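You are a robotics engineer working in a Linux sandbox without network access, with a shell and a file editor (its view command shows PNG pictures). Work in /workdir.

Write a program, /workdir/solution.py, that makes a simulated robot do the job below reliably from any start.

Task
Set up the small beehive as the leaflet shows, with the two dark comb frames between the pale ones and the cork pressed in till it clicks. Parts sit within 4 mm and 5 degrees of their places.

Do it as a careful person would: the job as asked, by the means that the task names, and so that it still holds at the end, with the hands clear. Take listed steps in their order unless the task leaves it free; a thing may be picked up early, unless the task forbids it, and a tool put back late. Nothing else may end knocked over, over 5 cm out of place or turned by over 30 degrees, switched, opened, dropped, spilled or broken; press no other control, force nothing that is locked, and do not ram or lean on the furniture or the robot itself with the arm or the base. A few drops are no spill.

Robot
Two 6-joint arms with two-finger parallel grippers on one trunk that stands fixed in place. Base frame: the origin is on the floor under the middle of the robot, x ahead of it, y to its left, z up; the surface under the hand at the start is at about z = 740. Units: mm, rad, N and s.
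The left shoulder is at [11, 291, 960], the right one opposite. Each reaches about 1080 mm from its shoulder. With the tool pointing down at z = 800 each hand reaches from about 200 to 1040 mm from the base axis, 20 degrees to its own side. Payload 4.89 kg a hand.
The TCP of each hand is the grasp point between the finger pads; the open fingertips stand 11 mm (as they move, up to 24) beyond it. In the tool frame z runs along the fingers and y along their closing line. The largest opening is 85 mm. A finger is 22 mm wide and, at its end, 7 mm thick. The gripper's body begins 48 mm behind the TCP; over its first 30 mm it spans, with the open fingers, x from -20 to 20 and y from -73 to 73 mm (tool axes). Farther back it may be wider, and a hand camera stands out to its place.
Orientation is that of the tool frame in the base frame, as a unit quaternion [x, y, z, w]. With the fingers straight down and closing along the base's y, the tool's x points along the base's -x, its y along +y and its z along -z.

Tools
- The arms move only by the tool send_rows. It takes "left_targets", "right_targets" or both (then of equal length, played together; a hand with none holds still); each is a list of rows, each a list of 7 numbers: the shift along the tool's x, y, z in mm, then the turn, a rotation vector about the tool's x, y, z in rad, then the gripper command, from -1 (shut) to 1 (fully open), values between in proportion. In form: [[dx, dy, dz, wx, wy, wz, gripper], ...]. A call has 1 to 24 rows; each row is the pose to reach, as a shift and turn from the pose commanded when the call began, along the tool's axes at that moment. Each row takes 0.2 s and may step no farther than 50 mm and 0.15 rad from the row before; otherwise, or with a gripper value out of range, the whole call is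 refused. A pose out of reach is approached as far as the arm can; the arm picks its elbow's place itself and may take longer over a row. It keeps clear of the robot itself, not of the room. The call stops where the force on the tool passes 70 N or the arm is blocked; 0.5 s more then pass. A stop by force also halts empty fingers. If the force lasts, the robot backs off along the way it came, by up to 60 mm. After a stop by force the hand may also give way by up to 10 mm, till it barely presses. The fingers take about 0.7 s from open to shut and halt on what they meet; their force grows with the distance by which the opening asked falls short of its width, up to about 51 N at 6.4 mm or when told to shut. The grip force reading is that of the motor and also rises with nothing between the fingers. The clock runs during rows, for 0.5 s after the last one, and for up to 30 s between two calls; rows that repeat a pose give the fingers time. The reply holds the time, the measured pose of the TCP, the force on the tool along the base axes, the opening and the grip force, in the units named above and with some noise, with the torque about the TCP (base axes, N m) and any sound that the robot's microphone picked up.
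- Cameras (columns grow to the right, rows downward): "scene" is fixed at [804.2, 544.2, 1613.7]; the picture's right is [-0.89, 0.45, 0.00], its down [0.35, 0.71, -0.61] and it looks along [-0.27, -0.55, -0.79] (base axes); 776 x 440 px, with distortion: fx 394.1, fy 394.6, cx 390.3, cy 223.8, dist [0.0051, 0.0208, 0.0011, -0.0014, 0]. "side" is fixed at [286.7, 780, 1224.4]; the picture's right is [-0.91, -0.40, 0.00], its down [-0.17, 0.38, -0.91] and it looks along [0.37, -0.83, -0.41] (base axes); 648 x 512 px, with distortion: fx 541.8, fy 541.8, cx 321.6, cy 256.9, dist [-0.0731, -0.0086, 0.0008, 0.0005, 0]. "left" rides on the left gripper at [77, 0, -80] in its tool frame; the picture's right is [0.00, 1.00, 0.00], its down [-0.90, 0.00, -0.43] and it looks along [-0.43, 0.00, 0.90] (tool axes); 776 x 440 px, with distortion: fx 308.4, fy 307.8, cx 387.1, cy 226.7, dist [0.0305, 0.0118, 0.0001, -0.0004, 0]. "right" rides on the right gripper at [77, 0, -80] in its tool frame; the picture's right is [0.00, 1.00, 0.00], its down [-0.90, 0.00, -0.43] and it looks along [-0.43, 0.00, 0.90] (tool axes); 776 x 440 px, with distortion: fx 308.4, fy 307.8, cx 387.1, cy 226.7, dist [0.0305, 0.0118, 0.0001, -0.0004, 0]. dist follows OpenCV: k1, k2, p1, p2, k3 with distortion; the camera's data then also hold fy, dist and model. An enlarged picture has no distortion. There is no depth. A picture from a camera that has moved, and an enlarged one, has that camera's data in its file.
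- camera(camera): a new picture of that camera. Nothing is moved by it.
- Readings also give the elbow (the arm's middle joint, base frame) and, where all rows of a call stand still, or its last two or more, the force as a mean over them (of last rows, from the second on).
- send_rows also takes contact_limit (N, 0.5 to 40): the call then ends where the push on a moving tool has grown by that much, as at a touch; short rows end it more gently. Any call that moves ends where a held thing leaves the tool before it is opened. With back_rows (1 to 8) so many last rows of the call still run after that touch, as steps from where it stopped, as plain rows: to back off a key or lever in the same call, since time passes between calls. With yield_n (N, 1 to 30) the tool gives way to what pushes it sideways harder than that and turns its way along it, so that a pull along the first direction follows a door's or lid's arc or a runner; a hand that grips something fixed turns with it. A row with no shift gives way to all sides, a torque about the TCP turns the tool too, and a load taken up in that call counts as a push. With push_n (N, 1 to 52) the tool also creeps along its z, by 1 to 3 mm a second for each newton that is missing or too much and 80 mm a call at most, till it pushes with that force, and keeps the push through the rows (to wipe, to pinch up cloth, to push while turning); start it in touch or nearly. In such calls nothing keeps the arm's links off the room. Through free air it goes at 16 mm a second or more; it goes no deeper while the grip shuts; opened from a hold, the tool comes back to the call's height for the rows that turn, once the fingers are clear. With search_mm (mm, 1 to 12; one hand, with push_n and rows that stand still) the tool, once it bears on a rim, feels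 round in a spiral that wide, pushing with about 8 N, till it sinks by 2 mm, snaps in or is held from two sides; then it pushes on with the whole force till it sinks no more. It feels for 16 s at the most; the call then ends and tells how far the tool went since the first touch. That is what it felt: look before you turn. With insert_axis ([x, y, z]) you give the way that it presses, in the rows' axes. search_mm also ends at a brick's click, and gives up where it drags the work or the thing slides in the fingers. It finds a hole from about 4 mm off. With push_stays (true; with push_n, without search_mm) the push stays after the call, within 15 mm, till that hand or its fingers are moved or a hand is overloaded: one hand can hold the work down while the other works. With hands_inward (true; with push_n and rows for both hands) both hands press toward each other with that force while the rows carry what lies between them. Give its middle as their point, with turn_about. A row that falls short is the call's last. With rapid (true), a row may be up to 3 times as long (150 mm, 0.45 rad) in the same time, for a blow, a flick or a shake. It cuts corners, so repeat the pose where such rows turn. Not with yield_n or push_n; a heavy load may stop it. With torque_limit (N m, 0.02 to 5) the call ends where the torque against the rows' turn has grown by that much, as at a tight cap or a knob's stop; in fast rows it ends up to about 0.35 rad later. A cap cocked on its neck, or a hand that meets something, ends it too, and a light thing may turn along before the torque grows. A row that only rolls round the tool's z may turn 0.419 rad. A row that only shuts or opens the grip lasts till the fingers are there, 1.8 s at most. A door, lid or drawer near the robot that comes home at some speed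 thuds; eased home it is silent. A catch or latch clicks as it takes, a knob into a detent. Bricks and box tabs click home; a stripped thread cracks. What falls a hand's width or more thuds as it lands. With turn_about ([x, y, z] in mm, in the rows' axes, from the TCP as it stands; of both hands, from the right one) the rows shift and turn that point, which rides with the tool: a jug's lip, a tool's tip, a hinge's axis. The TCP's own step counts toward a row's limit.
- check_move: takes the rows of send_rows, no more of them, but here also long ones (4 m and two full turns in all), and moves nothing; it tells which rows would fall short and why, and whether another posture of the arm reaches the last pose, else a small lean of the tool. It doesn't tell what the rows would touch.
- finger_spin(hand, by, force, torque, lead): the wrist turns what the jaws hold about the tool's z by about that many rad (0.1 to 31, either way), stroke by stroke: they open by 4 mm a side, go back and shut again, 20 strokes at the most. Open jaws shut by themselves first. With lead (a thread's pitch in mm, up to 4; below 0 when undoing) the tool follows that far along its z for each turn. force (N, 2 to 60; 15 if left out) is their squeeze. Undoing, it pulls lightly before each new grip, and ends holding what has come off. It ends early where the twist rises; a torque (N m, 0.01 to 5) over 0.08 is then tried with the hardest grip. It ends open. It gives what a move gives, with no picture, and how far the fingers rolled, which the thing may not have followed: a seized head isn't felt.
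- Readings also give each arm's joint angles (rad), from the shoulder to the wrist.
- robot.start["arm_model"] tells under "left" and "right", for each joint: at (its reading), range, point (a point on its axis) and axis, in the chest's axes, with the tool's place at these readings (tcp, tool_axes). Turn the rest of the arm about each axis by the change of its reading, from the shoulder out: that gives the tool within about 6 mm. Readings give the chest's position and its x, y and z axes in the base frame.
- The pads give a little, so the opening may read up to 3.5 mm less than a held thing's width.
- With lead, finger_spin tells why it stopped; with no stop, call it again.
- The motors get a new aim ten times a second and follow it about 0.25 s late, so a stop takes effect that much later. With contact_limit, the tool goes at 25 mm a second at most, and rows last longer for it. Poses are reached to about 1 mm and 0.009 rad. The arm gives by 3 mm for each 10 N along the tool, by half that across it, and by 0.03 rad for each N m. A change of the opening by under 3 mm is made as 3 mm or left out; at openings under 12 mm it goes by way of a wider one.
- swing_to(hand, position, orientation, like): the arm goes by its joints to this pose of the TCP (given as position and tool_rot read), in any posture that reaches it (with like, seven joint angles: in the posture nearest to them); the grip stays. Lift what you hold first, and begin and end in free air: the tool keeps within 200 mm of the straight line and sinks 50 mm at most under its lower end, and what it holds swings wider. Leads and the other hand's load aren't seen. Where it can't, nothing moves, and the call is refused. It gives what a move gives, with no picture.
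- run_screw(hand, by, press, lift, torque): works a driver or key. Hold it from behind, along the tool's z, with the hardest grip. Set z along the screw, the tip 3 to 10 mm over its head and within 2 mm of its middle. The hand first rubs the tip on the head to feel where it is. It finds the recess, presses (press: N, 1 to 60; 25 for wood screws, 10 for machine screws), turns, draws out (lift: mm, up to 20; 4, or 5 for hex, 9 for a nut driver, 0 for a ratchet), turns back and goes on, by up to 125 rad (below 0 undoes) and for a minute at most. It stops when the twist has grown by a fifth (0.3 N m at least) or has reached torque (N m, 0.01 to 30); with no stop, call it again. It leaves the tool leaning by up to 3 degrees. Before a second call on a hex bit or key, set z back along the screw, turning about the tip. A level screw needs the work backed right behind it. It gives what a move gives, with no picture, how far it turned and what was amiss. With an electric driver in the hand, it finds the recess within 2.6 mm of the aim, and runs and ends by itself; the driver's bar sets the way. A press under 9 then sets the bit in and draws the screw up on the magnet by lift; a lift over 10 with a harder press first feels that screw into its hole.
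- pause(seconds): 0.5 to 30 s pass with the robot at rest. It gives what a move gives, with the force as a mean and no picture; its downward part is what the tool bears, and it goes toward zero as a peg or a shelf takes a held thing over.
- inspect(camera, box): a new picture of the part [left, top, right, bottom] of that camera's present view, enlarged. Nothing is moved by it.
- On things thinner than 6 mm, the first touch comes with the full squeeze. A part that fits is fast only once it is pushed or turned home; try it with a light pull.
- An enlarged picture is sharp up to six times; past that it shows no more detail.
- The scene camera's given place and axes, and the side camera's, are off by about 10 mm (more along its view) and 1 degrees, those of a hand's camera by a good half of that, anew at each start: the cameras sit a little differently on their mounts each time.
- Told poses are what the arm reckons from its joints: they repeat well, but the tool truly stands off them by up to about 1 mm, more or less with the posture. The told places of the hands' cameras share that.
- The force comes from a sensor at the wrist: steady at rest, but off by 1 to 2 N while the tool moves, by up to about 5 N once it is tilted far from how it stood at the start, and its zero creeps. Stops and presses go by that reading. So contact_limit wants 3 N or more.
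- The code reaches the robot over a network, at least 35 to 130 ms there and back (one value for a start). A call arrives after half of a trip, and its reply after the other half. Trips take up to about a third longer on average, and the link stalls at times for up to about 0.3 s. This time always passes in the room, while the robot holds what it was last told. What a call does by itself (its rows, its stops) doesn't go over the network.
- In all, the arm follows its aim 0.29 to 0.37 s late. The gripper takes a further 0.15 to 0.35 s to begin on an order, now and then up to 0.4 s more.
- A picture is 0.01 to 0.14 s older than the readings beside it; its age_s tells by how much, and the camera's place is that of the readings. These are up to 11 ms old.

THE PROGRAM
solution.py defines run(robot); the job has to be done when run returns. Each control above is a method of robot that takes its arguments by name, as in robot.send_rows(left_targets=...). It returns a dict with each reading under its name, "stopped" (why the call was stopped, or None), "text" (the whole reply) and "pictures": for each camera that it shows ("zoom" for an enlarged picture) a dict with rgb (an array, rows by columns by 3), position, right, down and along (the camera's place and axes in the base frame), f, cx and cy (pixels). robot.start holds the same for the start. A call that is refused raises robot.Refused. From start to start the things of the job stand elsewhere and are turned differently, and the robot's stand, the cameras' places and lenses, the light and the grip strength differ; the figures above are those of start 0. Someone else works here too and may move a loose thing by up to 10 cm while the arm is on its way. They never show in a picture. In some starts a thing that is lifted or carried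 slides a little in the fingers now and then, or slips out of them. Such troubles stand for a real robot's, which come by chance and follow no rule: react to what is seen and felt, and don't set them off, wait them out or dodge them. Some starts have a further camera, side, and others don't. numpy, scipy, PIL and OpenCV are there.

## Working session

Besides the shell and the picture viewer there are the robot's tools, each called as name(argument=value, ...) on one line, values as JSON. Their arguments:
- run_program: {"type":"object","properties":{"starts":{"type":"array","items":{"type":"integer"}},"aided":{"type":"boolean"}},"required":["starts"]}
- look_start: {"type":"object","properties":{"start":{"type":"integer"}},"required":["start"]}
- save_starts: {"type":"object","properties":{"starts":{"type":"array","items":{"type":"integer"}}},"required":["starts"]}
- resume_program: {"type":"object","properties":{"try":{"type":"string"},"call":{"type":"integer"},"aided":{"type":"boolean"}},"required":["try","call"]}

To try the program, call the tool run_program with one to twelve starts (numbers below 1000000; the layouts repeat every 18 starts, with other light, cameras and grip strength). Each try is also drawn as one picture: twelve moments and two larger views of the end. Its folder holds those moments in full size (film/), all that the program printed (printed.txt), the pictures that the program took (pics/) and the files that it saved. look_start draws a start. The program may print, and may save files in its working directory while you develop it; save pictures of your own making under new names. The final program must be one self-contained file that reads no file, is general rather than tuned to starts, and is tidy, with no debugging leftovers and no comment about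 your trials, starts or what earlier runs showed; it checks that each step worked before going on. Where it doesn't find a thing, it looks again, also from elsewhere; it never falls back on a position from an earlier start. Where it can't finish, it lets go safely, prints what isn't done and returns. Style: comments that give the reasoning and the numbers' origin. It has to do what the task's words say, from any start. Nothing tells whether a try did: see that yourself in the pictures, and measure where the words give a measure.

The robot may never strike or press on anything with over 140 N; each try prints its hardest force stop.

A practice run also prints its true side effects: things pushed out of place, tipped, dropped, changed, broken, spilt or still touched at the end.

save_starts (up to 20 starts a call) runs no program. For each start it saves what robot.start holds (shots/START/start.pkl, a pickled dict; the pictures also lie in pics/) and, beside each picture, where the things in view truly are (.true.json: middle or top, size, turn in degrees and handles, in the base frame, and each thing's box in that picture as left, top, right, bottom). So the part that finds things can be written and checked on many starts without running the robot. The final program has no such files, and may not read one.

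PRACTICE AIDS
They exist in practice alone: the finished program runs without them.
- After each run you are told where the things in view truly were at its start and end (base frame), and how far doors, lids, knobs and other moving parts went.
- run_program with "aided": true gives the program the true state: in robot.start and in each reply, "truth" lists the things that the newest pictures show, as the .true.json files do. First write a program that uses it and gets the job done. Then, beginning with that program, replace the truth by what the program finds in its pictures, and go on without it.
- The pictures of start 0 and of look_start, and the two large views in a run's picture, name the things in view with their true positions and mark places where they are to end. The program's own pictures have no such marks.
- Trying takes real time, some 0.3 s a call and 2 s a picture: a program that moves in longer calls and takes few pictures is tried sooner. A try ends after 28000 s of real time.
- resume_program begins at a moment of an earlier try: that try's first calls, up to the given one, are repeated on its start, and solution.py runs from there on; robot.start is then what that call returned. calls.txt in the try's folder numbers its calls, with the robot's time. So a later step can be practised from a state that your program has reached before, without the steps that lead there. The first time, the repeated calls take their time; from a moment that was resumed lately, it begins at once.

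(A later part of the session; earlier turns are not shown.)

```bash
cd /workdir && cat src/50_scene.py src/55_parts.py
```

```text
# ---------------------------------------------------------------------------
# The scene: where things are, and how an arm gets about among them.
# ---------------------------------------------------------------------------

class Thing:
    """Something on the table. `rests` are the poses about the origin that it may be found in.
    It is `astray` if it has to be looked for, and `fallen` if it was then found lying anyhow."""

    def __init__(self, name, model, rests=()):
        self.name, self.rests = name, rests
        self.model, self.usual_model, self.fallen_model = model, model, FALLEN.get(model, model)
        self.surface = surface_points(model.solids)
        self.pose, self.astray, self.fallen = None, False, False

    @property
    def middle(self):
        return place(self.pose, self.model.middle)


def levelled(pose):
    """The pose of a thing that stands on the table, without the small tilt of a fit."""
    return shift(*pose[:2, 3], TABLE_Z) @ turn(z=heading(pose))


def over(spot, yaw):
    """The tool's pose that has a spot in the middle of its picture, clear of the fingers."""
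    return spot @ upright(0, 0, 190, yaw) @ shift(x=50)


# Places to look from, as (x, y, yaw in degrees) for the left hand; the right one mirrors them.
# From 410 mm up, a strip of 400 x 1000 mm is in view before the fingers, so the first two
# span an arm's half of the table.
LOOKOUTS = ((600, 470, -90), (600, 150, -90), (470, 300, 0), (700, 350, 0), (620, 250, 90),
            (720, 100, 130))
# Here an arm waits for the other, which may have to reach across to all the things on its side.
PARKING = (450, 660, -60)
LOOKOUT_Z = 1150.0
# Steps aside (tool axes) that show a spot from directions some 40 degrees apart.
TRIANGLE = ((0, -130), (110, 0), (0, 130))
# A right fit finds over 80 % of the outline in sight, a wrong one seldom 70 %.
GOOD_FIT = 0.75


class Scene:
    def __init__(self, robot):
        self.arms = left, right = Arm(robot, 'left'), Arm(robot, 'right')
        left.partner, right.partner = right, left
        self.box = Thing('hive box', BOX, spins())
        self.leaflet = Thing('leaflet', LEAFLET, [shift(z=TABLE_Z) @ turn(z=a * DEG)
                                                  for a in range(-130, -49, 8)])
        self.stand = Thing('stand', STAND, spins(through=180))
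        self.rack = Thing('rack', RACK)
        self.things, self.table = [self.box, self.leaflet, self.stand, self.rack], None

    def others(self, thing):
        return [(t.model, t.pose) for t in self.things if t.pose is not None and t is not thing]

    # Finding things

    def search(self, thing, view, guesses=None, freedom=STANDING):
        """The best sound fit of the thing in a picture, away from all that is known already."""
        others, table = self.others(thing), table_top([view])

        def allowed(points):
            free = table.distance(points) < 10
            if thing is self.leaflet:
                return free & (points[:, 0] > self.box.pose[0, 3])
            for model, pose in others:
                local = place(inv(pose), points)
                if model is not RACK and model is not LEAFLET:
                    free &= ((local < model.low - 5) | (local > model.high + 5))[:, :2].any(1)
            return free

        if guesses is None:
            guesses = [pose for _, pose in colour_search(view, thing.model, thing.rests, allowed)]
        if thing.model in (BOX, GATE):
            # Their outlines look much alike from either end.
            guesses += [about_middle(thing.model, g, turn(z=np.pi)) for g in guesses]
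        fits = [Fit([view], thing.model, guess, freedom, others=others) for guess in guesses]
        # The leaflet's foot is a mere strip, which slides along itself unless both ends show.
        cover = 0.7 if thing is self.leaflet else 0.45
        fits = [fit for fit in fits if fit.quality > GOOD_FIT and fit.cover > cover
                and allowed(place(fit.pose, thing.model.middle)[None])[0]]
        return max(fits, key=lambda fit: fit.quality * fit.cover, default=None)

    def finds(self, thing, views, guesses=None):
        """The thing's fits in several pictures, best first."""
        fits = filter(None, (self.search(thing, view, guesses) for view in views))
        return sorted(fits, key=lambda fit: -fit.quality * fit.cover)

    def locate(self, thing, views):
        """Take the best find in one of the pictures that the others bear out."""
        for find in self.finds(thing, views):
            # From farther than 620 mm, edges are too often lost in the blur.
            middle = place(find.pose, thing.model.middle)
            near = [v for v in views if v is find.edges[0].view or norm(v.eye - middle) < 620]
            fit = Fit(near, thing.model, find.pose, STANDING, None, self.others(thing), 6)
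            if fit.quality > GOOD_FIT - 0.15:
                thing.pose = fit.pose
                return True
        return False

    def locate_anyhow(self, thing, views, guesses=()):
        """Find a thing in any attitude: roughly in these pictures, then from close by."""
        model, others = thing.fallen_model, self.others(thing)
        fit, amiss = fit_anyhow(views, model, others, self.table, guesses)
        if fit.quality > 0.35 and amiss < 6:
            close = list(islice(self.circle(shift(*place(fit.pose, model.middle))), 3))
            fit, amiss = fit_anyhow(close or views, model, others, self.table, [fit.pose])
            # Among other things and in their shade, a right fit may find only half its outline.
            if fit.quality > 0.47 and fit.cover > 0.25 and amiss < 3.5:
                thing.model, thing.pose, thing.fallen = model, fit.pose, True
        return thing.pose is not None

    def refit(self, thing, view, freedom=STANDING, about=None, reaches=(6, 10, 24)):
        """Update a known pose from a picture; tells whether the thing was seen.

        Under half its outline, right where it was, is enough to confirm it: an edge is easily
        lost against a like colour, the more so in a heap. A far reach can land on a neighbour's
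        edge, so it is tried only in doubt, and has to do clearly better.
        """
        def fit(sigma, reach):
            found = Fit([view], thing.model, thing.pose, sigma, about, self.others(thing), reach)
            return found.quality * (found.support >= 20), found.pose

        quality, pose = fit(np.minimum(freedom, NEARBY), 4)
        for reach in reaches:
            if quality < 0.92 and not thing.fallen:
                farther = fit(freedom, reach)
                if farther[0] > max(0.55, quality + (0.04 if farther[0] > GOOD_FIT else 0.2)):
                    quality, pose = farther
        seen = quality > (0.3 if thing.fallen else 0.45)
        if seen:
            thing.pose = pose
        return seen

    def lookout(self, arm, spot):
        x, y, yaw = spot
        return upright(x, arm.sign * y, LOOKOUT_Z, arm.sign * yaw * DEG)

    def look_from(self, arm, poses):
        """Pictures from one pose after the other, for as long as the caller wants more."""
        for pose in poses:
            if self.rate(arm, [pose], FULLY_OPEN) > -np.inf and not arm.held:
                arm.opening = FULLY_OPEN
                self.go(arm, pose)
                yield arm.look()

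    def look_around(self, arms):
        for spot, arm in product(LOOKOUTS, arms):
            yield from self.look_from(arm, [self.lookout(arm, spot)])

    def hover(self, spot, yaws):
        """Bring one hand after the other over a spot (a level pose), the handiest first, and look."""
        options = [(arm, [over(spot, yaw)]) for arm, yaw in product(self.arms, yaws)]
        for arm, poses in sorted(options, key=lambda option: -self.rate(*option, FULLY_OPEN)):
            yield from ((arm, view) for view in self.look_from(arm, poses))

    def circle(self, spot):
        """Three pictures of a spot, from far enough apart to tell depth. More come from behind."""
        def merit(option):
            arm, poses = option
            eyes = [(pose @ arm.camera)[:3, 3] for pose in poses]
            hidden = [any(model.hides(place(inv(at), spot[None, :3, 3]), place(inv(at), eye))[0]
                          for model, at in self.others(None)) for eye in eyes]
            return self.rate(arm, poses, FULLY_OPEN) - sum(hidden)

        options = [(arm, [over(spot, yaw) @ shift(*aside) for aside in TRIANGLE])
                   for arm, yaw in product(self.arms, np.arange(8) * np.pi / 4) if not arm.held]
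        options.sort(key=merit, reverse=True)
        yield from self.look_from(*options[0])
        yield from self.look_from(*next(
            option for option in options if gap(option[1][1], options[0][1][1])[1] > 2))

    def calibrate(self, arm, far_view):
        """Find how the arm's camera truly sits, from pictures of the box.

        The wrist rolls through half a turn between three close pictures, so a wrong mount would
        show the box in three places. Two of them face the long walls, which tells the entrance
        side. The far picture adds the camera's turn about the tool's axis.
        """
        box = levelled(self.box.pose)
        poses = [over(box @ shift(z=RIM_Z), a * np.pi / 2) for a in range(4)]
        middle = min((0, 2), key=lambda a: abs(Posture(arm, poses[a]).roll))
        views = []
        for pose in sorted([poses[middle - 1], poses[middle], poses[middle + 1]],
                           key=lambda pose: Posture(arm, pose).roll):
            # Half a turn may end just past the wrist's stop.
            excess = max(0, abs(Posture(arm, pose).roll) - ROLL_RANGE + 0.25)
            self.go(arm, pose @ turn(z=arm.sign * np.sign(Posture(arm, pose).roll) * excess))
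            views.append(arm.look())

        def white_found(fits):
            return sum(e.colours.tolist().count('white') for fit in fits for e in fit.edges)

        fits = max(([Fit([view], BOX, box @ turn(z=twist), FREE, reach=24) for view in views]
                    for twist in (0, np.pi)), key=white_found)
        if min(fit.quality for fit in fits) < 0.6:
            raise Setback('the box was not where it had been seen')
        box = levelled(fits[1].pose)
        far = Fit([far_view], BOX, box, FREE, reach=16)
        edges = [fit.edges[0] for fit in fits + [far] if fit.quality > 0.6]

        def misfit(x):
            return np.concatenate([e.misfit(box @ motion(x[6:]), e.view.told @ motion(x[:6]))
                                   for e in edges])

        # The mount is told to about 6 mm, 10 mm along its view, and 0.6 degrees.
        x, sigma = np.zeros(12), np.r_[6, 6, 10, [0.012] * 3, 50, 50, 0.3, 0.002, 0.002, 0.5]
        for scale in (8, 2, 0.6):
            x = solve(misfit, x, sigma, scale)
        if np.percentile(abs(misfit(x)), 80) > 0.8:
            raise Setback('the pictures of the box disagree')
        arm.mount, self.box.pose = motion(x[:6]), box @ motion(x[6:])
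        return views

    # Getting about

    def clearance(self, arm, pose, opening, ignore=()):
        """The least distance from the wrist, the hand and what it holds to the things and to
        the other hand, up to 40 mm. Either arm may be in `ignore`, like a thing."""
        points, wrist = place(pose, hand_points(round(opening))), Posture(arm, pose).wrist
        least = min(40, wrist[:, 2].min() - WRIST_RADIUS - TABLE_Z)
        if arm.held and arm.held not in ignore:
            held = place(pose @ arm.grasp, arm.held.surface)
            points, least = np.vstack([points, held]), min(least, held[:, 2].min() - TABLE_Z)
        obstacles = [(t.model, t.pose) for t in self.things
                     if t.pose is not None and t is not arm.held and t not in ignore]
        if arm.partner not in ignore:
            obstacles.append((whole_hand(round(arm.partner.width)), arm.partner.pose))
        for model, at in obstacles:
            back = inv(at)
            local = place(back, points)
            local = local[((local > model.low - least) & (local < model.high + least)).all(1)]
            least = min(least, model.distance(local).min(initial=least),
                        model.distance(place(back, wrist)).min() - WRIST_RADIUS)
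        return least

    def rate(self, arm, poses, opening=None, ignore=()):
        """How well an arm suits these poses: 0.35 rad to its limits are plenty, and so are 15 mm
        round the hand, if its `opening` is given; beyond that, less winding and reaching is better."""
        postures = [Posture(arm, pose) for pose in poses]
        spare, clear = min(p.spare for p in postures), 15
        if spare < 0.08:
            return -np.inf
        for pose in poses if opening is not None else ():
            clear = min(clear, self.clearance(arm, pose, opening, [arm.partner, *ignore]))
            if clear < 1:
                return -np.inf
        effort = sum(abs(p.roll) + p.wrist[0, 1] * -arm.sign / 200 for p in postures) / len(poses)
        return min(spare / 0.35, 1) + np.log(clear / 15) / 2 - 0.1 * effort

    def route_clearance(self, arm, stops, enough):
        """The least clearance along a route; it ends early at one that isn't `enough`."""
        least = 40.0
        for start, end in zip([arm.pose] + stops, stops):
            line = Line(arm, start, end, wound=True)
            for share in np.linspace(0, 1, int(line.rows * 1.5) + 2)[1:]:
                pose = line.at(share)
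                if Posture(arm, pose).spare < 0:
                    return -np.inf
                least = min(least, self.clearance(arm, pose, arm.opening))
                if least <= enough:
                    return least
        return least

    def go(self, arm, end, alone=True):
        """Move to a pose by the most direct route that keeps 30 mm from all things, or as much
        as its ends do. The other arm is parked first, unless the two work together."""
        if alone:
            self.park(arm.partner)
        wanted = min(32, *(self.clearance(arm, p, arm.opening) for p in (arm.pose, end))) - 2
        routes = [[end]]
        for inward, z in product((0, 80, 200), (900, 950, 1000, 1050, 1110, 1180)):
            over = [shift(-inward * (p[0, 3] > 600), 0, max(0, z - p[2, 3])) @ p
                    for p in (arm.pose, end)]
            routes.append(over + [end])
        best, clearest = None, min(2, wanted)
        for route in routes:
            clear = self.route_clearance(arm, route, clearest)
            if clear > clearest:
                best, clearest = route, clear
            if clear >= wanted:
                best = route
                break
        if best is None:
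            raise Setback(f'no clear way for the {arm.side} arm')
        for stop in best:
            if gap(arm.pose, stop)[0] > 2 or gap(arm.pose, stop)[1] > DEG:
                arm.move(stop, wound=True)

    def park(self, arm):
        if gap(arm.pose, self.lookout(arm, PARKING))[0] > 10:
            self.go(arm, self.lookout(arm, PARKING), alone=False)


# ---------------------------------------------------------------------------
# The parts: how each is gripped, and where it goes.
# ---------------------------------------------------------------------------

X, Y, Z = np.eye(3)


class Grip:
    """A way to hold a part where it is `width` wide: the tool's pose in the part's frame. The
    fingers come with `room` mm on each side; `drawback` counts against it when one is chosen."""

    def __init__(self, pose, width, room, drawback):
        self.pose, self.width, self.opening, self.drawback = pose, width, width + 2 * room, drawback


def pinches(spots, width, way, across, depths=(0,), swings=(0,), cants=(0,), rooms=(9,), drawback=0):
    """The grips that come along `way` and close along `across`, with the camera on either side.

    They are swung about the closing line and canted against it (degrees), and the fingertips
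    end one of `depths` beyond one of `spots`. In each list, the first is liked best.
    """
    attitude, grips = np.eye(4), []
    attitude[:3, :3] = np.array([np.cross(across, way), across, way]).T
    for spot, depth, swing, cant, room, roll in product(spots, depths, swings, cants, rooms, (0, np.pi)):
        pose = (shift(*spot) @ attitude @ turn(y=swing * DEG) @ turn(x=cant * DEG) @ turn(z=roll)
                @ shift(z=depth - fingertips(width)))
        amiss = norm(np.subtract(spot, spots[0])) / 4 + depths[0] - depth + 2 * abs(cant) + rooms[0] - room
        grips.append(Grip(pose, width, room, drawback + amiss / 40))
    return grips


def both_ways(*values):
    return [0] + [side * value for value in values for side in (1, -1)]


def all_round(step):
    """Closing lines across a round part."""
    return [np.array([np.cos(a), np.sin(a), 0]) for a in np.arange(0, 180, step) * DEG]


class Part(Thing):
    """A thing to be built in, at one of its `seats` (box frame), which are alike but for a turn.

    It is put in with one of `grips`, or with one of `odd_grips` if it has fallen or stands in
    a corner. `first_grips` only serve to pick it up and pass it to the other hand.
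    It is lined up at each of `checks`, heights above the seat that lie a few mm over an edge on
    which it could catch, and is carried to `entry` (box axes) from the first of them.
    The fingertips go no lower than `finger_floor` (box frame).
    """

    def __init__(self, name, model, rests, seat, checks, grips, odd_grips, first_grips=(),
                 turns=2, entry=(0, 0, 30), finger_floor=0.0):
        super().__init__(name, model, rests)
        self.grips, self.odd_grips, self.first_grips = grips, odd_grips, first_grips
        self.checks, self.finger_floor = checks, finger_floor
        self.entry = shift(*entry) @ shift(z=checks[0])
        self.seats = [seat @ turn(z=2 * np.pi * k / turns) for k in range(turns)]
        self.seat, self.home, self.done = None, None, False

    def admits(self, grip):
        """Whether the open hand keeps clear of the part itself."""
        hand, points = whole_hand(round(grip.opening)), hand_points(round(grip.opening))
        return min(self.model.distance(place(grip.pose, points)).min(),
                   hand.distance(place(inv(grip.pose), self.surface)).min()) > 1


def frame_part(name, model, notch_x):
    # The grip is 18 mm deep, as a part may slide in it; deeper, the fingers get too thick for
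    # the 14 mm between two frames. Only 7 mm lie between the first notch's frame and the liner:
    # that frame is let go when the fingertips are 1 mm over the liner, and sinks the last bit.
    by_bar = pinches([(0, 0, 74)], 22, -Z, X)
    askew = pinches([(0, y, 86) for y in both_ways(20)], 22, -Z, X, (10, 4), both_ways(20), rooms=(9, 2))
    # Lying flat, it offers only the ends of its bar; on edge, whichever side is up.
    first = []
    for side, face in product((-1, 1), repeat=2):
        first += pinches([(0, side * y, 86) for y in (72, 76)], 12, face * X, Z, (7, 2),
                         both_ways(20, 40), both_ways(10), (9, 3))
    for side in (-1, 1):
        first += pinches([(0, side * 60, 86)], 22, -side * Y, X, (8,), both_ways(30, 50), rooms=(9, 3))
        first += pinches([(0, side * 52, z) for z in (40, 10)], 19, -side * Y, X, (10,),
                         both_ways(25, 50), rooms=(9, 3))
    first += pinches([(0, y, 7) for y in both_ways(35)], 19, Z, X, (10,), both_ways(35, 55), rooms=(9, 3))
    seat_z = NOTCH_Z - 80
    return Part(name, model, spins(shift(z=RACK_HANG_Z), 180, 10), shift(notch_x, 0, seat_z),
                (RIM_Z - seat_z + 8, RIM_Z - NOTCH_Z + 3), by_bar, askew, first,
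                finger_floor=LEDGE_Z + 1 if notch_x == NOTCH_X[0] else 0)


def feeder_part():
    # Lying on its side, its bar is reached through the mouth by a leaning hand; the less that
    # leans, the less of the 22 mm fingers gets in. They keep 2 mm from the walls, 38 mm apart.
    slanting = []
    for swing, side in product((25, 33, 41, 49, 57, 65), (-1, 1)):
        sin, cos = np.sin(swing * DEG), np.cos(swing * DEG)
        up = 19 - 13 / cos
        slanting += pinches([(side * up, 0, 100)], 12, -Z, Y, [(16.5 + up - 11 * cos) / sin],
                            [side * swing], rooms=(9, 3), drawback=swing / 60)
    outside = pinches([(0, 0, 10)], 42, Z, X, (12,), both_ways(35, 55))
    for side in (-1, 1):
        outside += pinches([(0, side * 53, z) for z in (50, 20)], 43, -side * Y, X, (12,),
                           both_ways(25, 50), rooms=(9, 3))
    return Part('feeder', FEEDER, spins(through=180), shift(BAY_X, 0, FLOOR_Z),
                (RIM_Z - FLOOR_Z + 10, LEDGE_Z - FLOOR_Z + 3),
                pinches([(0, 0, 76)], 12, -Z, Y), slanting, outside)


def gate_part():
    # The hand leans away from the wall. Its camera sees the guides only from the knob's side.
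    by_knob = pinches([(0, -17, 69)], 22, -Z, X, swings=(12,))
    by_knob[0].drawback = 1
    knob_up = pinches([(0, -19, 78)], 22, -Z, X, (7, 4), (30, 45, 60, 90), both_ways(8), (9, 3))
    # It mostly lies on its knob, 74.5 degrees from upright. Then only its back can be got at, and
    # that has to go against the box: one hand picks it up by the edges, the other takes the knob.
    first = pinches([(0, -2, z) for z in (38, 30, 46)], 40, -Z, X, (9, 6),
                    np.arange(-48.5, -310, -13), both_ways(3, 8), (9, 3))
    for side in (-1, 1):
        first += pinches([(side * 10, -2, 35)], 4, -side * X, Y, (6,), both_ways(25, 50), rooms=(9, 4))
    return Part('gate', GATE, spins(shift(y=42, z=3.5) @ turn(x=74.5 * DEG)),
                shift(GUIDES_X, WALL_Y - 0.3, FLOOR_Z), (GUIDES_TOP_Z - FLOOR_Z + 4,),
                by_knob, knob_up, first, turns=1, entry=(0, -20, 15))


def board_part():
    # Gripped along its length, the board lets the camera look past its edge at the rim.
    by_collar = pinches([(0, 0, 9.5)], 44, -Z, X)
    askew = [grip for across in all_round(30)
             for grip in pinches([(0, 0, 17)], 44, -Z, across, (7, 3), both_ways(20), rooms=(9, 3))]
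    by_edge = [grip for inward, far in ((X, 94), (-X, 94), (Y, 62), (-Y, 62))
               for grip in pinches([4 * Z - far * inward], 8, inward, Z, (15, 8), both_ways(25, 50))]
    return Part('crown board', BOARD, spins(through=180), shift(z=LEDGE_Z), (RIM_Z - LEDGE_Z + 4,),
                by_collar, askew, by_edge)


def cork_part():
    by_head = [grip for across in all_round(45) for grip in pinches([(0, 0, 8)], 34, -Z, across)]
    slanting = [grip for across in all_round(15)
                for grip in pinches([(0, 0, 19)], 34, -Z, across, (6,), both_ways(35, 50, 70), rooms=(9, 3))]
    by_shank = [grip for across in all_round(30)
                for grip in pinches([(0, 0, 3)], 26, Z, across, (2,), both_ways(35), rooms=(9, 3))]
    return Part('cork', CORK, spins(through=1), shift(z=LEDGE_Z + 12), (16,),
                by_head, slanting, by_shank, turns=8, finger_floor=LEDGE_Z + 24 + 1)


def roof_part():
    askew = pinches([(x, 0, 82) for x in both_ways(25)], 18, -Z, Y, (10, 6), both_ways(25, 45))
    return Part('roof', ROOF, spins(through=180), shift(z=108), (RIM_Z - 108 + 6,),
                pinches([(0, 0, 70)], 18, -Z, Y), askew)


def parts():
    """The parts in the leaflet's order."""
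    return [frame_part('first pale frame', PALE_FRAME, NOTCH_X[0]),
            frame_part('second pale frame', PALE_FRAME, NOTCH_X[3]),
            frame_part('first dark frame', DARK_FRAME, NOTCH_X[1]),
            frame_part('second dark frame', DARK_FRAME, NOTCH_X[2]),
            feeder_part(), gate_part(), board_part(), cork_part(), roof_part()]
```

```bash
cd /workdir && sed -n 1,330p src/60_task.py
```

```text
# ---------------------------------------------------------------------------
# The job.
# ---------------------------------------------------------------------------

# How freely a held part may sit, along the tool's axes: the pads fix its y and two of its
# turns, but it may slide along them and swing about the closing line.
IN_HAND = np.array([8, 0.7, 8, 0.006, 0.15, 0.01])
# A part is first looked at from this far back, where the fingers don't hide it.
STAND_OFF = 110.0
# The hands meet this high, in the middle, and this far in from the table's near edge.
MEETING_Z, MEETING_IN = 1000.0, 170.0
# Where a part catches, it is tried again so far aside (box axes); the play is 1 mm.
NUDGES = ((0, 0), (0, 0), (0, 1), (0, -1), (1, 0), (-1, 0))
# Where a part hides the box, it is first held so far aside and up (box axes) for a look.
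GLANCES = [(0, 0, 0)] + [(far * np.cos(a), far * np.sin(a), 20) for far in (50, 110, 190)
                         for a in np.arange(8) * np.pi / 4]
# Things are known to about 1 mm and the arm is true to 1 mm, so this clearance is scant.
TIGHT = 3.0
ATTEMPTS = 8
# Leaning farther, the hand's body meets the table before its fingers reach a part on it.
MOST_LEAN = 68 * DEG
# Where room for a part is looked for, from where it is.
AROUND = [(0, 0)] + [(far * np.cos(a), far * np.sin(a)) for far in (30, 50, 80, 120, 170, 230, 300, 380)
                     for a in np.arange(16) * np.pi / 8]
ALONG_X = (-np.pi / 2, np.pi / 2)  # the yaws at which the fingers close along a spot's x


def best_of(options, trouble):
    """The option, given as (score, ...), with the highest score."""
    score, *best = max(options, key=lambda option: option[0], default=[-np.inf])
    if score == -np.inf:
        raise Setback(trouble)
    return best


@contextmanager
def supposed(thing, pose):
    """Plan for a while as if a thing were at another pose."""
    real, thing.pose = thing.pose, pose
    try:
        yield
    finally:
        thing.pose = real


def meetings(spot, giver, first, second):
    """Poses of a part at which the two hands on it form a V, each on its own side."""
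    a, b = -first.pose[:3, 2], -second.pose[:3, 2]
    if abs(a @ b) > 0.9:
        return []
    up, across = (a + b) / norm(a + b), giver.sign * (a - b) / norm(a - b)
    attitude = np.eye(4)
    attitude[:3, :3] = np.cross(across, up), across, up
    return [spot @ turn(z=yaw * DEG) @ turn(x=tilt * DEG) @ attitude @ shift(*-second.pose[:3, 3])
            for yaw, tilt in product(both_ways(30), both_ways(15))]


class Job(Scene):
    def __init__(self, robot):
        super().__init__(robot)
        self.parts = parts()
        self.things += self.parts
        self.pale, self.dark, self.frames = self.parts[:2], self.parts[2:4], self.parts[:4]
        self.feeder, self.gate, self.board, self.cork, self.roof = self.parts[4:]

    # Taking stock

    def survey(self):
        """Calibrate both cameras, and find all things."""
        views = []
        for arm in self.arms:
            own = []
            for view in self.look_around([arm]):
                own.append(view)
                # Before the calibration the table may seem 8 mm and half a degree off.
                fit = self.search(self.box, view, freedom=np.array([50, 50, 8, 0.01, 0.01, 0.5]))
                if fit and len(own) > 1:
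                    self.box.pose = fit.pose
                    own += self.calibrate(arm, view)
                    break
            else:
                raise Setback(f'the {arm.side} hand does not find the box')
            for view in own:
                view.pose = view.told @ arm.mount
            views += own
        self.table = table_top(views)
        # The large and plain things come first, as they may hide or mimic the others.
        wanted = (self.roof, self.feeder, self.leaflet, self.rack, self.board, self.gate,
                  self.stand, self.cork)
        for batch in chain([views], ([view] for view in self.look_around(self.arms))):
            for thing in wanted:
                if thing.pose is None:
                    self.find_rack(batch) if thing is self.rack else self.locate(thing, batch)
                # The gate is so light and lopsided that it may lie anyhow.
                if thing is self.gate and thing.pose is None and batch is views:
                    self.locate_anyhow(thing, views)
            if all(thing.pose is not None for thing in wanted):
                return
        if self.rack.pose is None:
            raise Setback('the frames are not to be found')

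    def find_rack(self, views):
        """The frames are hard to tell from the rack's wood but from straight above. A dark one
        shows where to look."""
        for find in self.finds(self.dark[0], views)[:3]:
            spot = levelled(find.pose) @ shift(z=RACK_HANG_Z + DARK_FRAME.high[2])
            for _, view in islice(self.hover(spot, ALONG_X), 2):
                if self.read_rack(view, find.pose):
                    return

    def read_rack(self, view, dark_guess):
        """Find the four slots in a row, about a dark frame, that hold two frames of each kind."""
        dark = max((Fit([view], DARK_FRAME, dark_guess, STANDING, reach=r) for r in (6, 10, 24)),
                   key=lambda fit: fit.quality)
        slots = {k: dark.pose @ shift(RACK_PITCH * k) for k in range(-3, 4)}
        quality = {(k, model): Fit([view], model, slots[k], NEARBY / 2, reach=4).quality
                   for k, model in product(slots, (PALE_FRAME, DARK_FRAME))}
        worst, row = max((min(quality[k, frame.model] for k, frame in zip(row, self.frames)), row)
                         for first in range(-3, 1) for row in permutations(range(first, first + 4)))
        if dark.quality < GOOD_FIT or worst < 0.55:
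            return False
        for k, frame in zip(row, self.frames):
            frame.pose = slots[k]
        self.rack.pose = levelled(dark.pose @ shift(RACK_PITCH * np.mean(row)))
        return True

    def see_box(self, view, reaches=(6, 10, 24)):
        """Measure the box anew, as far as it is in sight."""
        seen = self.refit(self.box, view, reaches=reaches)
        if not seen and view.shows(BOX, self.box.pose, self.others(self.box))[1].sum() > 30:
            self.box.astray = bool(reaches)
            raise Setback('the box is not where it was')
        self.follow_box()

    def follow_box(self):
        for part in self.parts:
            if part.done:
                part.pose = self.box.pose @ part.seat

    def box_sight(self, arm, part, pose, grip):
        """How well the camera would see the box past a part that is held at `pose`, from 0 to 1.
        It takes edges both along and across the box to place it; 12 points of each are ample."""
        others = [(t.model, pose if t is part else t.pose) for t in self.things
                  if t is part or (t.pose is not None and t is not self.box)]
        index, outline, _ = arm.foresee(pose @ grip.pose, grip.width).shows(BOX, self.box.pose, others)
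        return min(1, abs(BOX.tangents[index[outline], :2]).sum(0).min() / 12)

    # Planning

    def takings(self, part, arm, grips):
        """The ways for an arm to pick a part up where it lies, as (score, grip); the plain grips
        and the upright hands come first."""
        leans = [np.arccos(np.clip(-part.pose[2, :3] @ grip.pose[:3, 2], -1, 1)) for grip in grips]
        for lean, grip in sorted(zip(leans, grips), key=lambda way: way[0] / 3 + way[1].drawback):
            pick = part.pose @ grip.pose
            # The arm is true to about 1 mm, so the fingertips stay 2 mm over the table.
            if (lean < MOST_LEAN and place(pick, hand_points(grip.width))[:, 2].min() > TABLE_Z + 2
                    and part.admits(grip)):
                poses = [pick @ shift(z=-back) for back in (0, 20, 50, STAND_OFF)]
                poses += [shift(z=up) @ pick for up in (40, part.model.high[2] + 50)]
                score = self.rate(arm, poses, grip.opening, [part]) - lean / 3 - grip.drawback
                if score > -np.inf:
                    yield score, grip

    def least_height(self, part, tool, opening):
        """How high a tool has to stay over this pose, for the fingers to keep off their floor."""
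        return part.finger_floor - place(inv(self.box.pose) @ tool, hand_points(round(opening)))[:, 2].min()

    def putting(self, part, arm, grip):
        """The seat that suits this arm and grip best, as (score, seat)."""
        options = []
        for seat in part.seats:
            put, above = self.box.pose @ seat @ grip.pose, self.box.pose @ part.entry @ seat
            # The usual grips are known to fit, though with next to no room.
            put = shift(z=max(0, self.least_height(part, put, grip.width) + 1)) @ put
            score = min(self.rate(arm, [put], None if grip in part.grips else grip.width + 4, [part]),
                        self.rate(arm, [above @ grip.pose], grip.width, [part]))
            if score > -np.inf:
                options.append((score + self.box_sight(arm, part, above, grip) / 2, seat))
        return max(options, key=lambda option: option[0], default=(-np.inf, None))

    def passings(self, part, giver, first):
        """The ways to pass a part on, as (score, the other hand's grip, the part's pose)."""
        options, taker = [], giver.partner
        spot = shift(np.clip(self.table.corners[:, 0].min() + MEETING_IN, 500, 660), 0, MEETING_Z)
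        for second in part.grips:
            fingers = place(inv(first.pose) @ second.pose, hand_points(round(second.opening)))
            clear = whole_hand(round(first.width + 7)).distance(fingers).min()
            if clear > 5:
                score = self.putting(part, taker, second)[0] - second.drawback + min(clear / 15, 1)
                for pose in meetings(spot, giver, first, second):
                    taking = [pose @ second.pose @ shift(z=-back) for back in (0, STAND_OFF)]
                    options.append((score + self.rate(giver, [pose @ first.pose], first.width, [part])
                                    + self.rate(taker, taking, second.opening, [part]), second, pose))
        return options

    def ways(self, part, arm, grips):
        """The pickings from which a part can get to its seat, as (score, arm, grip)."""
        for score, grip in self.takings(part, arm, grips):
            onward = self.passings(part, arm, grip) if grips is part.first_grips else [
                self.putting(part, arm, grip)]
            score += max((way[0] for way in onward), default=-np.inf)
            if score > -np.inf:
                yield score, arm, grip

    def plan(self, part):
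        """The arm and the grip to pick a part up with, that suit the whole way best, if any do."""
        for grips in (part.grips, part.odd_grips, part.first_grips):
            options = [way for arm in self.arms for way in islice(self.ways(part, arm, grips), 20)]
            if options:
                return max(options, key=lambda option: option[0])[1:]
        return None

    def room(self, part, plan):
        """The clearance round the hand as it picks a part up."""
        if plan is None:
            return 0
        arm, grip = plan
        return self.clearance(arm, part.pose @ grip.pose, grip.opening, [part, arm.partner])

    def free_places(self, part, attitudes, margin):
        """Poses at which a part lies on the table this far from all else, the nearest first."""
        others, start = self.others(part), part.middle[:2]
        for aside, attitude in product(AROUND, attitudes):
            middle = place(attitude, part.model.middle)
            lowest = place(attitude, part.model.corners)[:, 2].min()
            pose = shift(*(start + aside - middle[:2]), TABLE_Z - lowest) @ attitude
            points = place(pose, part.surface)
            if self.table.distance(points).max() < -margin and all(
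                    model.distance(place(inv(at), points)).min() > margin
                    and part.model.distance(place(inv(pose) @ at, model.corners)).min() > margin
                    for model, at in others):
                yield pose

    def clearing(self, part, blocker):
        """The nearest place for a part that hems another in, from which it no longer does."""
        with supposed(blocker, None):
            plan = self.plan(part)
            if self.room(part, plan) < TIGHT:
                return None
        hand = place(part.pose @ plan[1].pose, hand_points(round(plan[1].opening)))
        return next((pose for pose in self.free_places(blocker, [blocker.pose], 10)
                     if blocker.model.distance(place(inv(pose), hand)).min() > 20), None)

    def staging(self, part):
        """For a part that can be picked up but not put in with that grip: (arm, grip, a pose to
        set it down in for a better one). That is its usual rest, or else as it lies."""
        takings = [(score, arm, grip) for arm in self.arms for score, grip in islice(
            self.takings(part, arm, [*part.grips, *part.odd_grips, *part.first_grips]), 20)]

        def reachable(arm, grip, attitude):
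            attitudes = [turn(z=yaw) @ attitude for yaw in np.arange(12) * np.pi / 6]
            for pose in self.free_places(part, attitudes, 20):
                with supposed(part, pose):
                    if any(self.takings(part, arm, [grip])):
                        yield pose

        for _, arm, grip in sorted(takings, key=lambda taking: -taking[0])[:3]:
            for attitude in (part.rests[0], part.pose):
                if (attitude @ grip.pose)[2, 2] < -np.cos(MOST_LEAN):
                    for pose in list(islice(reachable(arm, grip, attitude), 0, 60, 4)):
                        with supposed(part, pose):
                            if self.room(part, self.plan(part)) > 2 * TIGHT:
                                return arm, grip, pose
        return None

    # Fetching

    def close_in(self, arm, part, grip, freedom=STANDING):
        """Grip a part, after a look from afar and one from close by."""
        arm.opening, part.astray = grip.opening, not arm.partner.held
        for back in (STAND_OFF, 35):
            pose = part.pose @ grip.pose @ shift(z=-back)
            self.go(arm, pose, alone=not arm.partner.held) if back == STAND_OFF else arm.move(pose)
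            # In the other hand it can't be far off, even if it doesn't show against the light.
            if not self.refit(part, arm.look(), freedom) and not arm.partner.held:
                raise Setback(f'the {part.name} is not where it was')
        arm.move(part.pose @ grip.pose @ shift(z=-28))
        if arm.feel(part.pose @ grip.pose, careful=0, limit=6):
            raise Setback(f'the fingers met something beside the {part.name}')
        arm.take(part, grip.width)
        arm.used, part.astray, part.fallen = grip, False, False
        part.model = part.fallen_model if grip in part.first_grips else part.usual_model

    def lift(self, arm, pose):
        """The pose straight above at which the hand and its part have come free of all things."""
        poses = [shift(z=z) @ pose for z in range(50, 200, 15)]
        poses = [pose for pose in poses if Posture(arm, pose).spare > 0] or poses[:1]
        return next((p for p in poses if self.clearance(arm, p, arm.width) > 25), poses[-1])

    def make_room(self, part):
        """Shift a part that stands in the way, and is still to be built in anyway."""
        for blocker in (self.roof, self.board, self.feeder):
            if (not blocker.done and blocker is not part and blocker.pose is not None
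                    and norm(blocker.middle - part.middle) < blocker.model.radius + 150):
                pose, plan = self.clearing(part, blocker), self.plan(blocker)
                if pose is not None and plan and plan[1] in blocker.grips:
                    self.shift_part(blocker, *plan, pose)
                    return True
        return False

    def shift_part(self, part, arm, grip, pose):
        self.take_up(part, arm, grip)
        part.home = pose
        self.put_back(arm)

    def fetch(self, part):
        plan = self.plan(part)
        staging = None if plan else self.staging(part)
        if staging:
            self.shift_part(part, *staging)
            plan = self.plan(part)
        elif self.room(part, plan) < TIGHT and self.make_room(part):
            plan = self.plan(part)
        if plan is None:
            part.astray = True
            raise Setback(f'no arm can take the {part.name} as it lies')
        self.take_up(part, *plan)
        return plan[0]

    def take_up(self, part, arm, grip):
        if not part.fallen:
            part.home = part.pose
        self.close_in(arm, part, grip)
        taken = arm.grasp
        arm.move(self.lift(arm, arm.pose))
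        self.check_held(arm, arm.look())
        # A grip that has lost half its depth might not last the way.
        if (arm.grasp @ inv(taken))[2, 3] > 9 and grip in part.grips and part.home is not None:
            self.put_back(arm)
```

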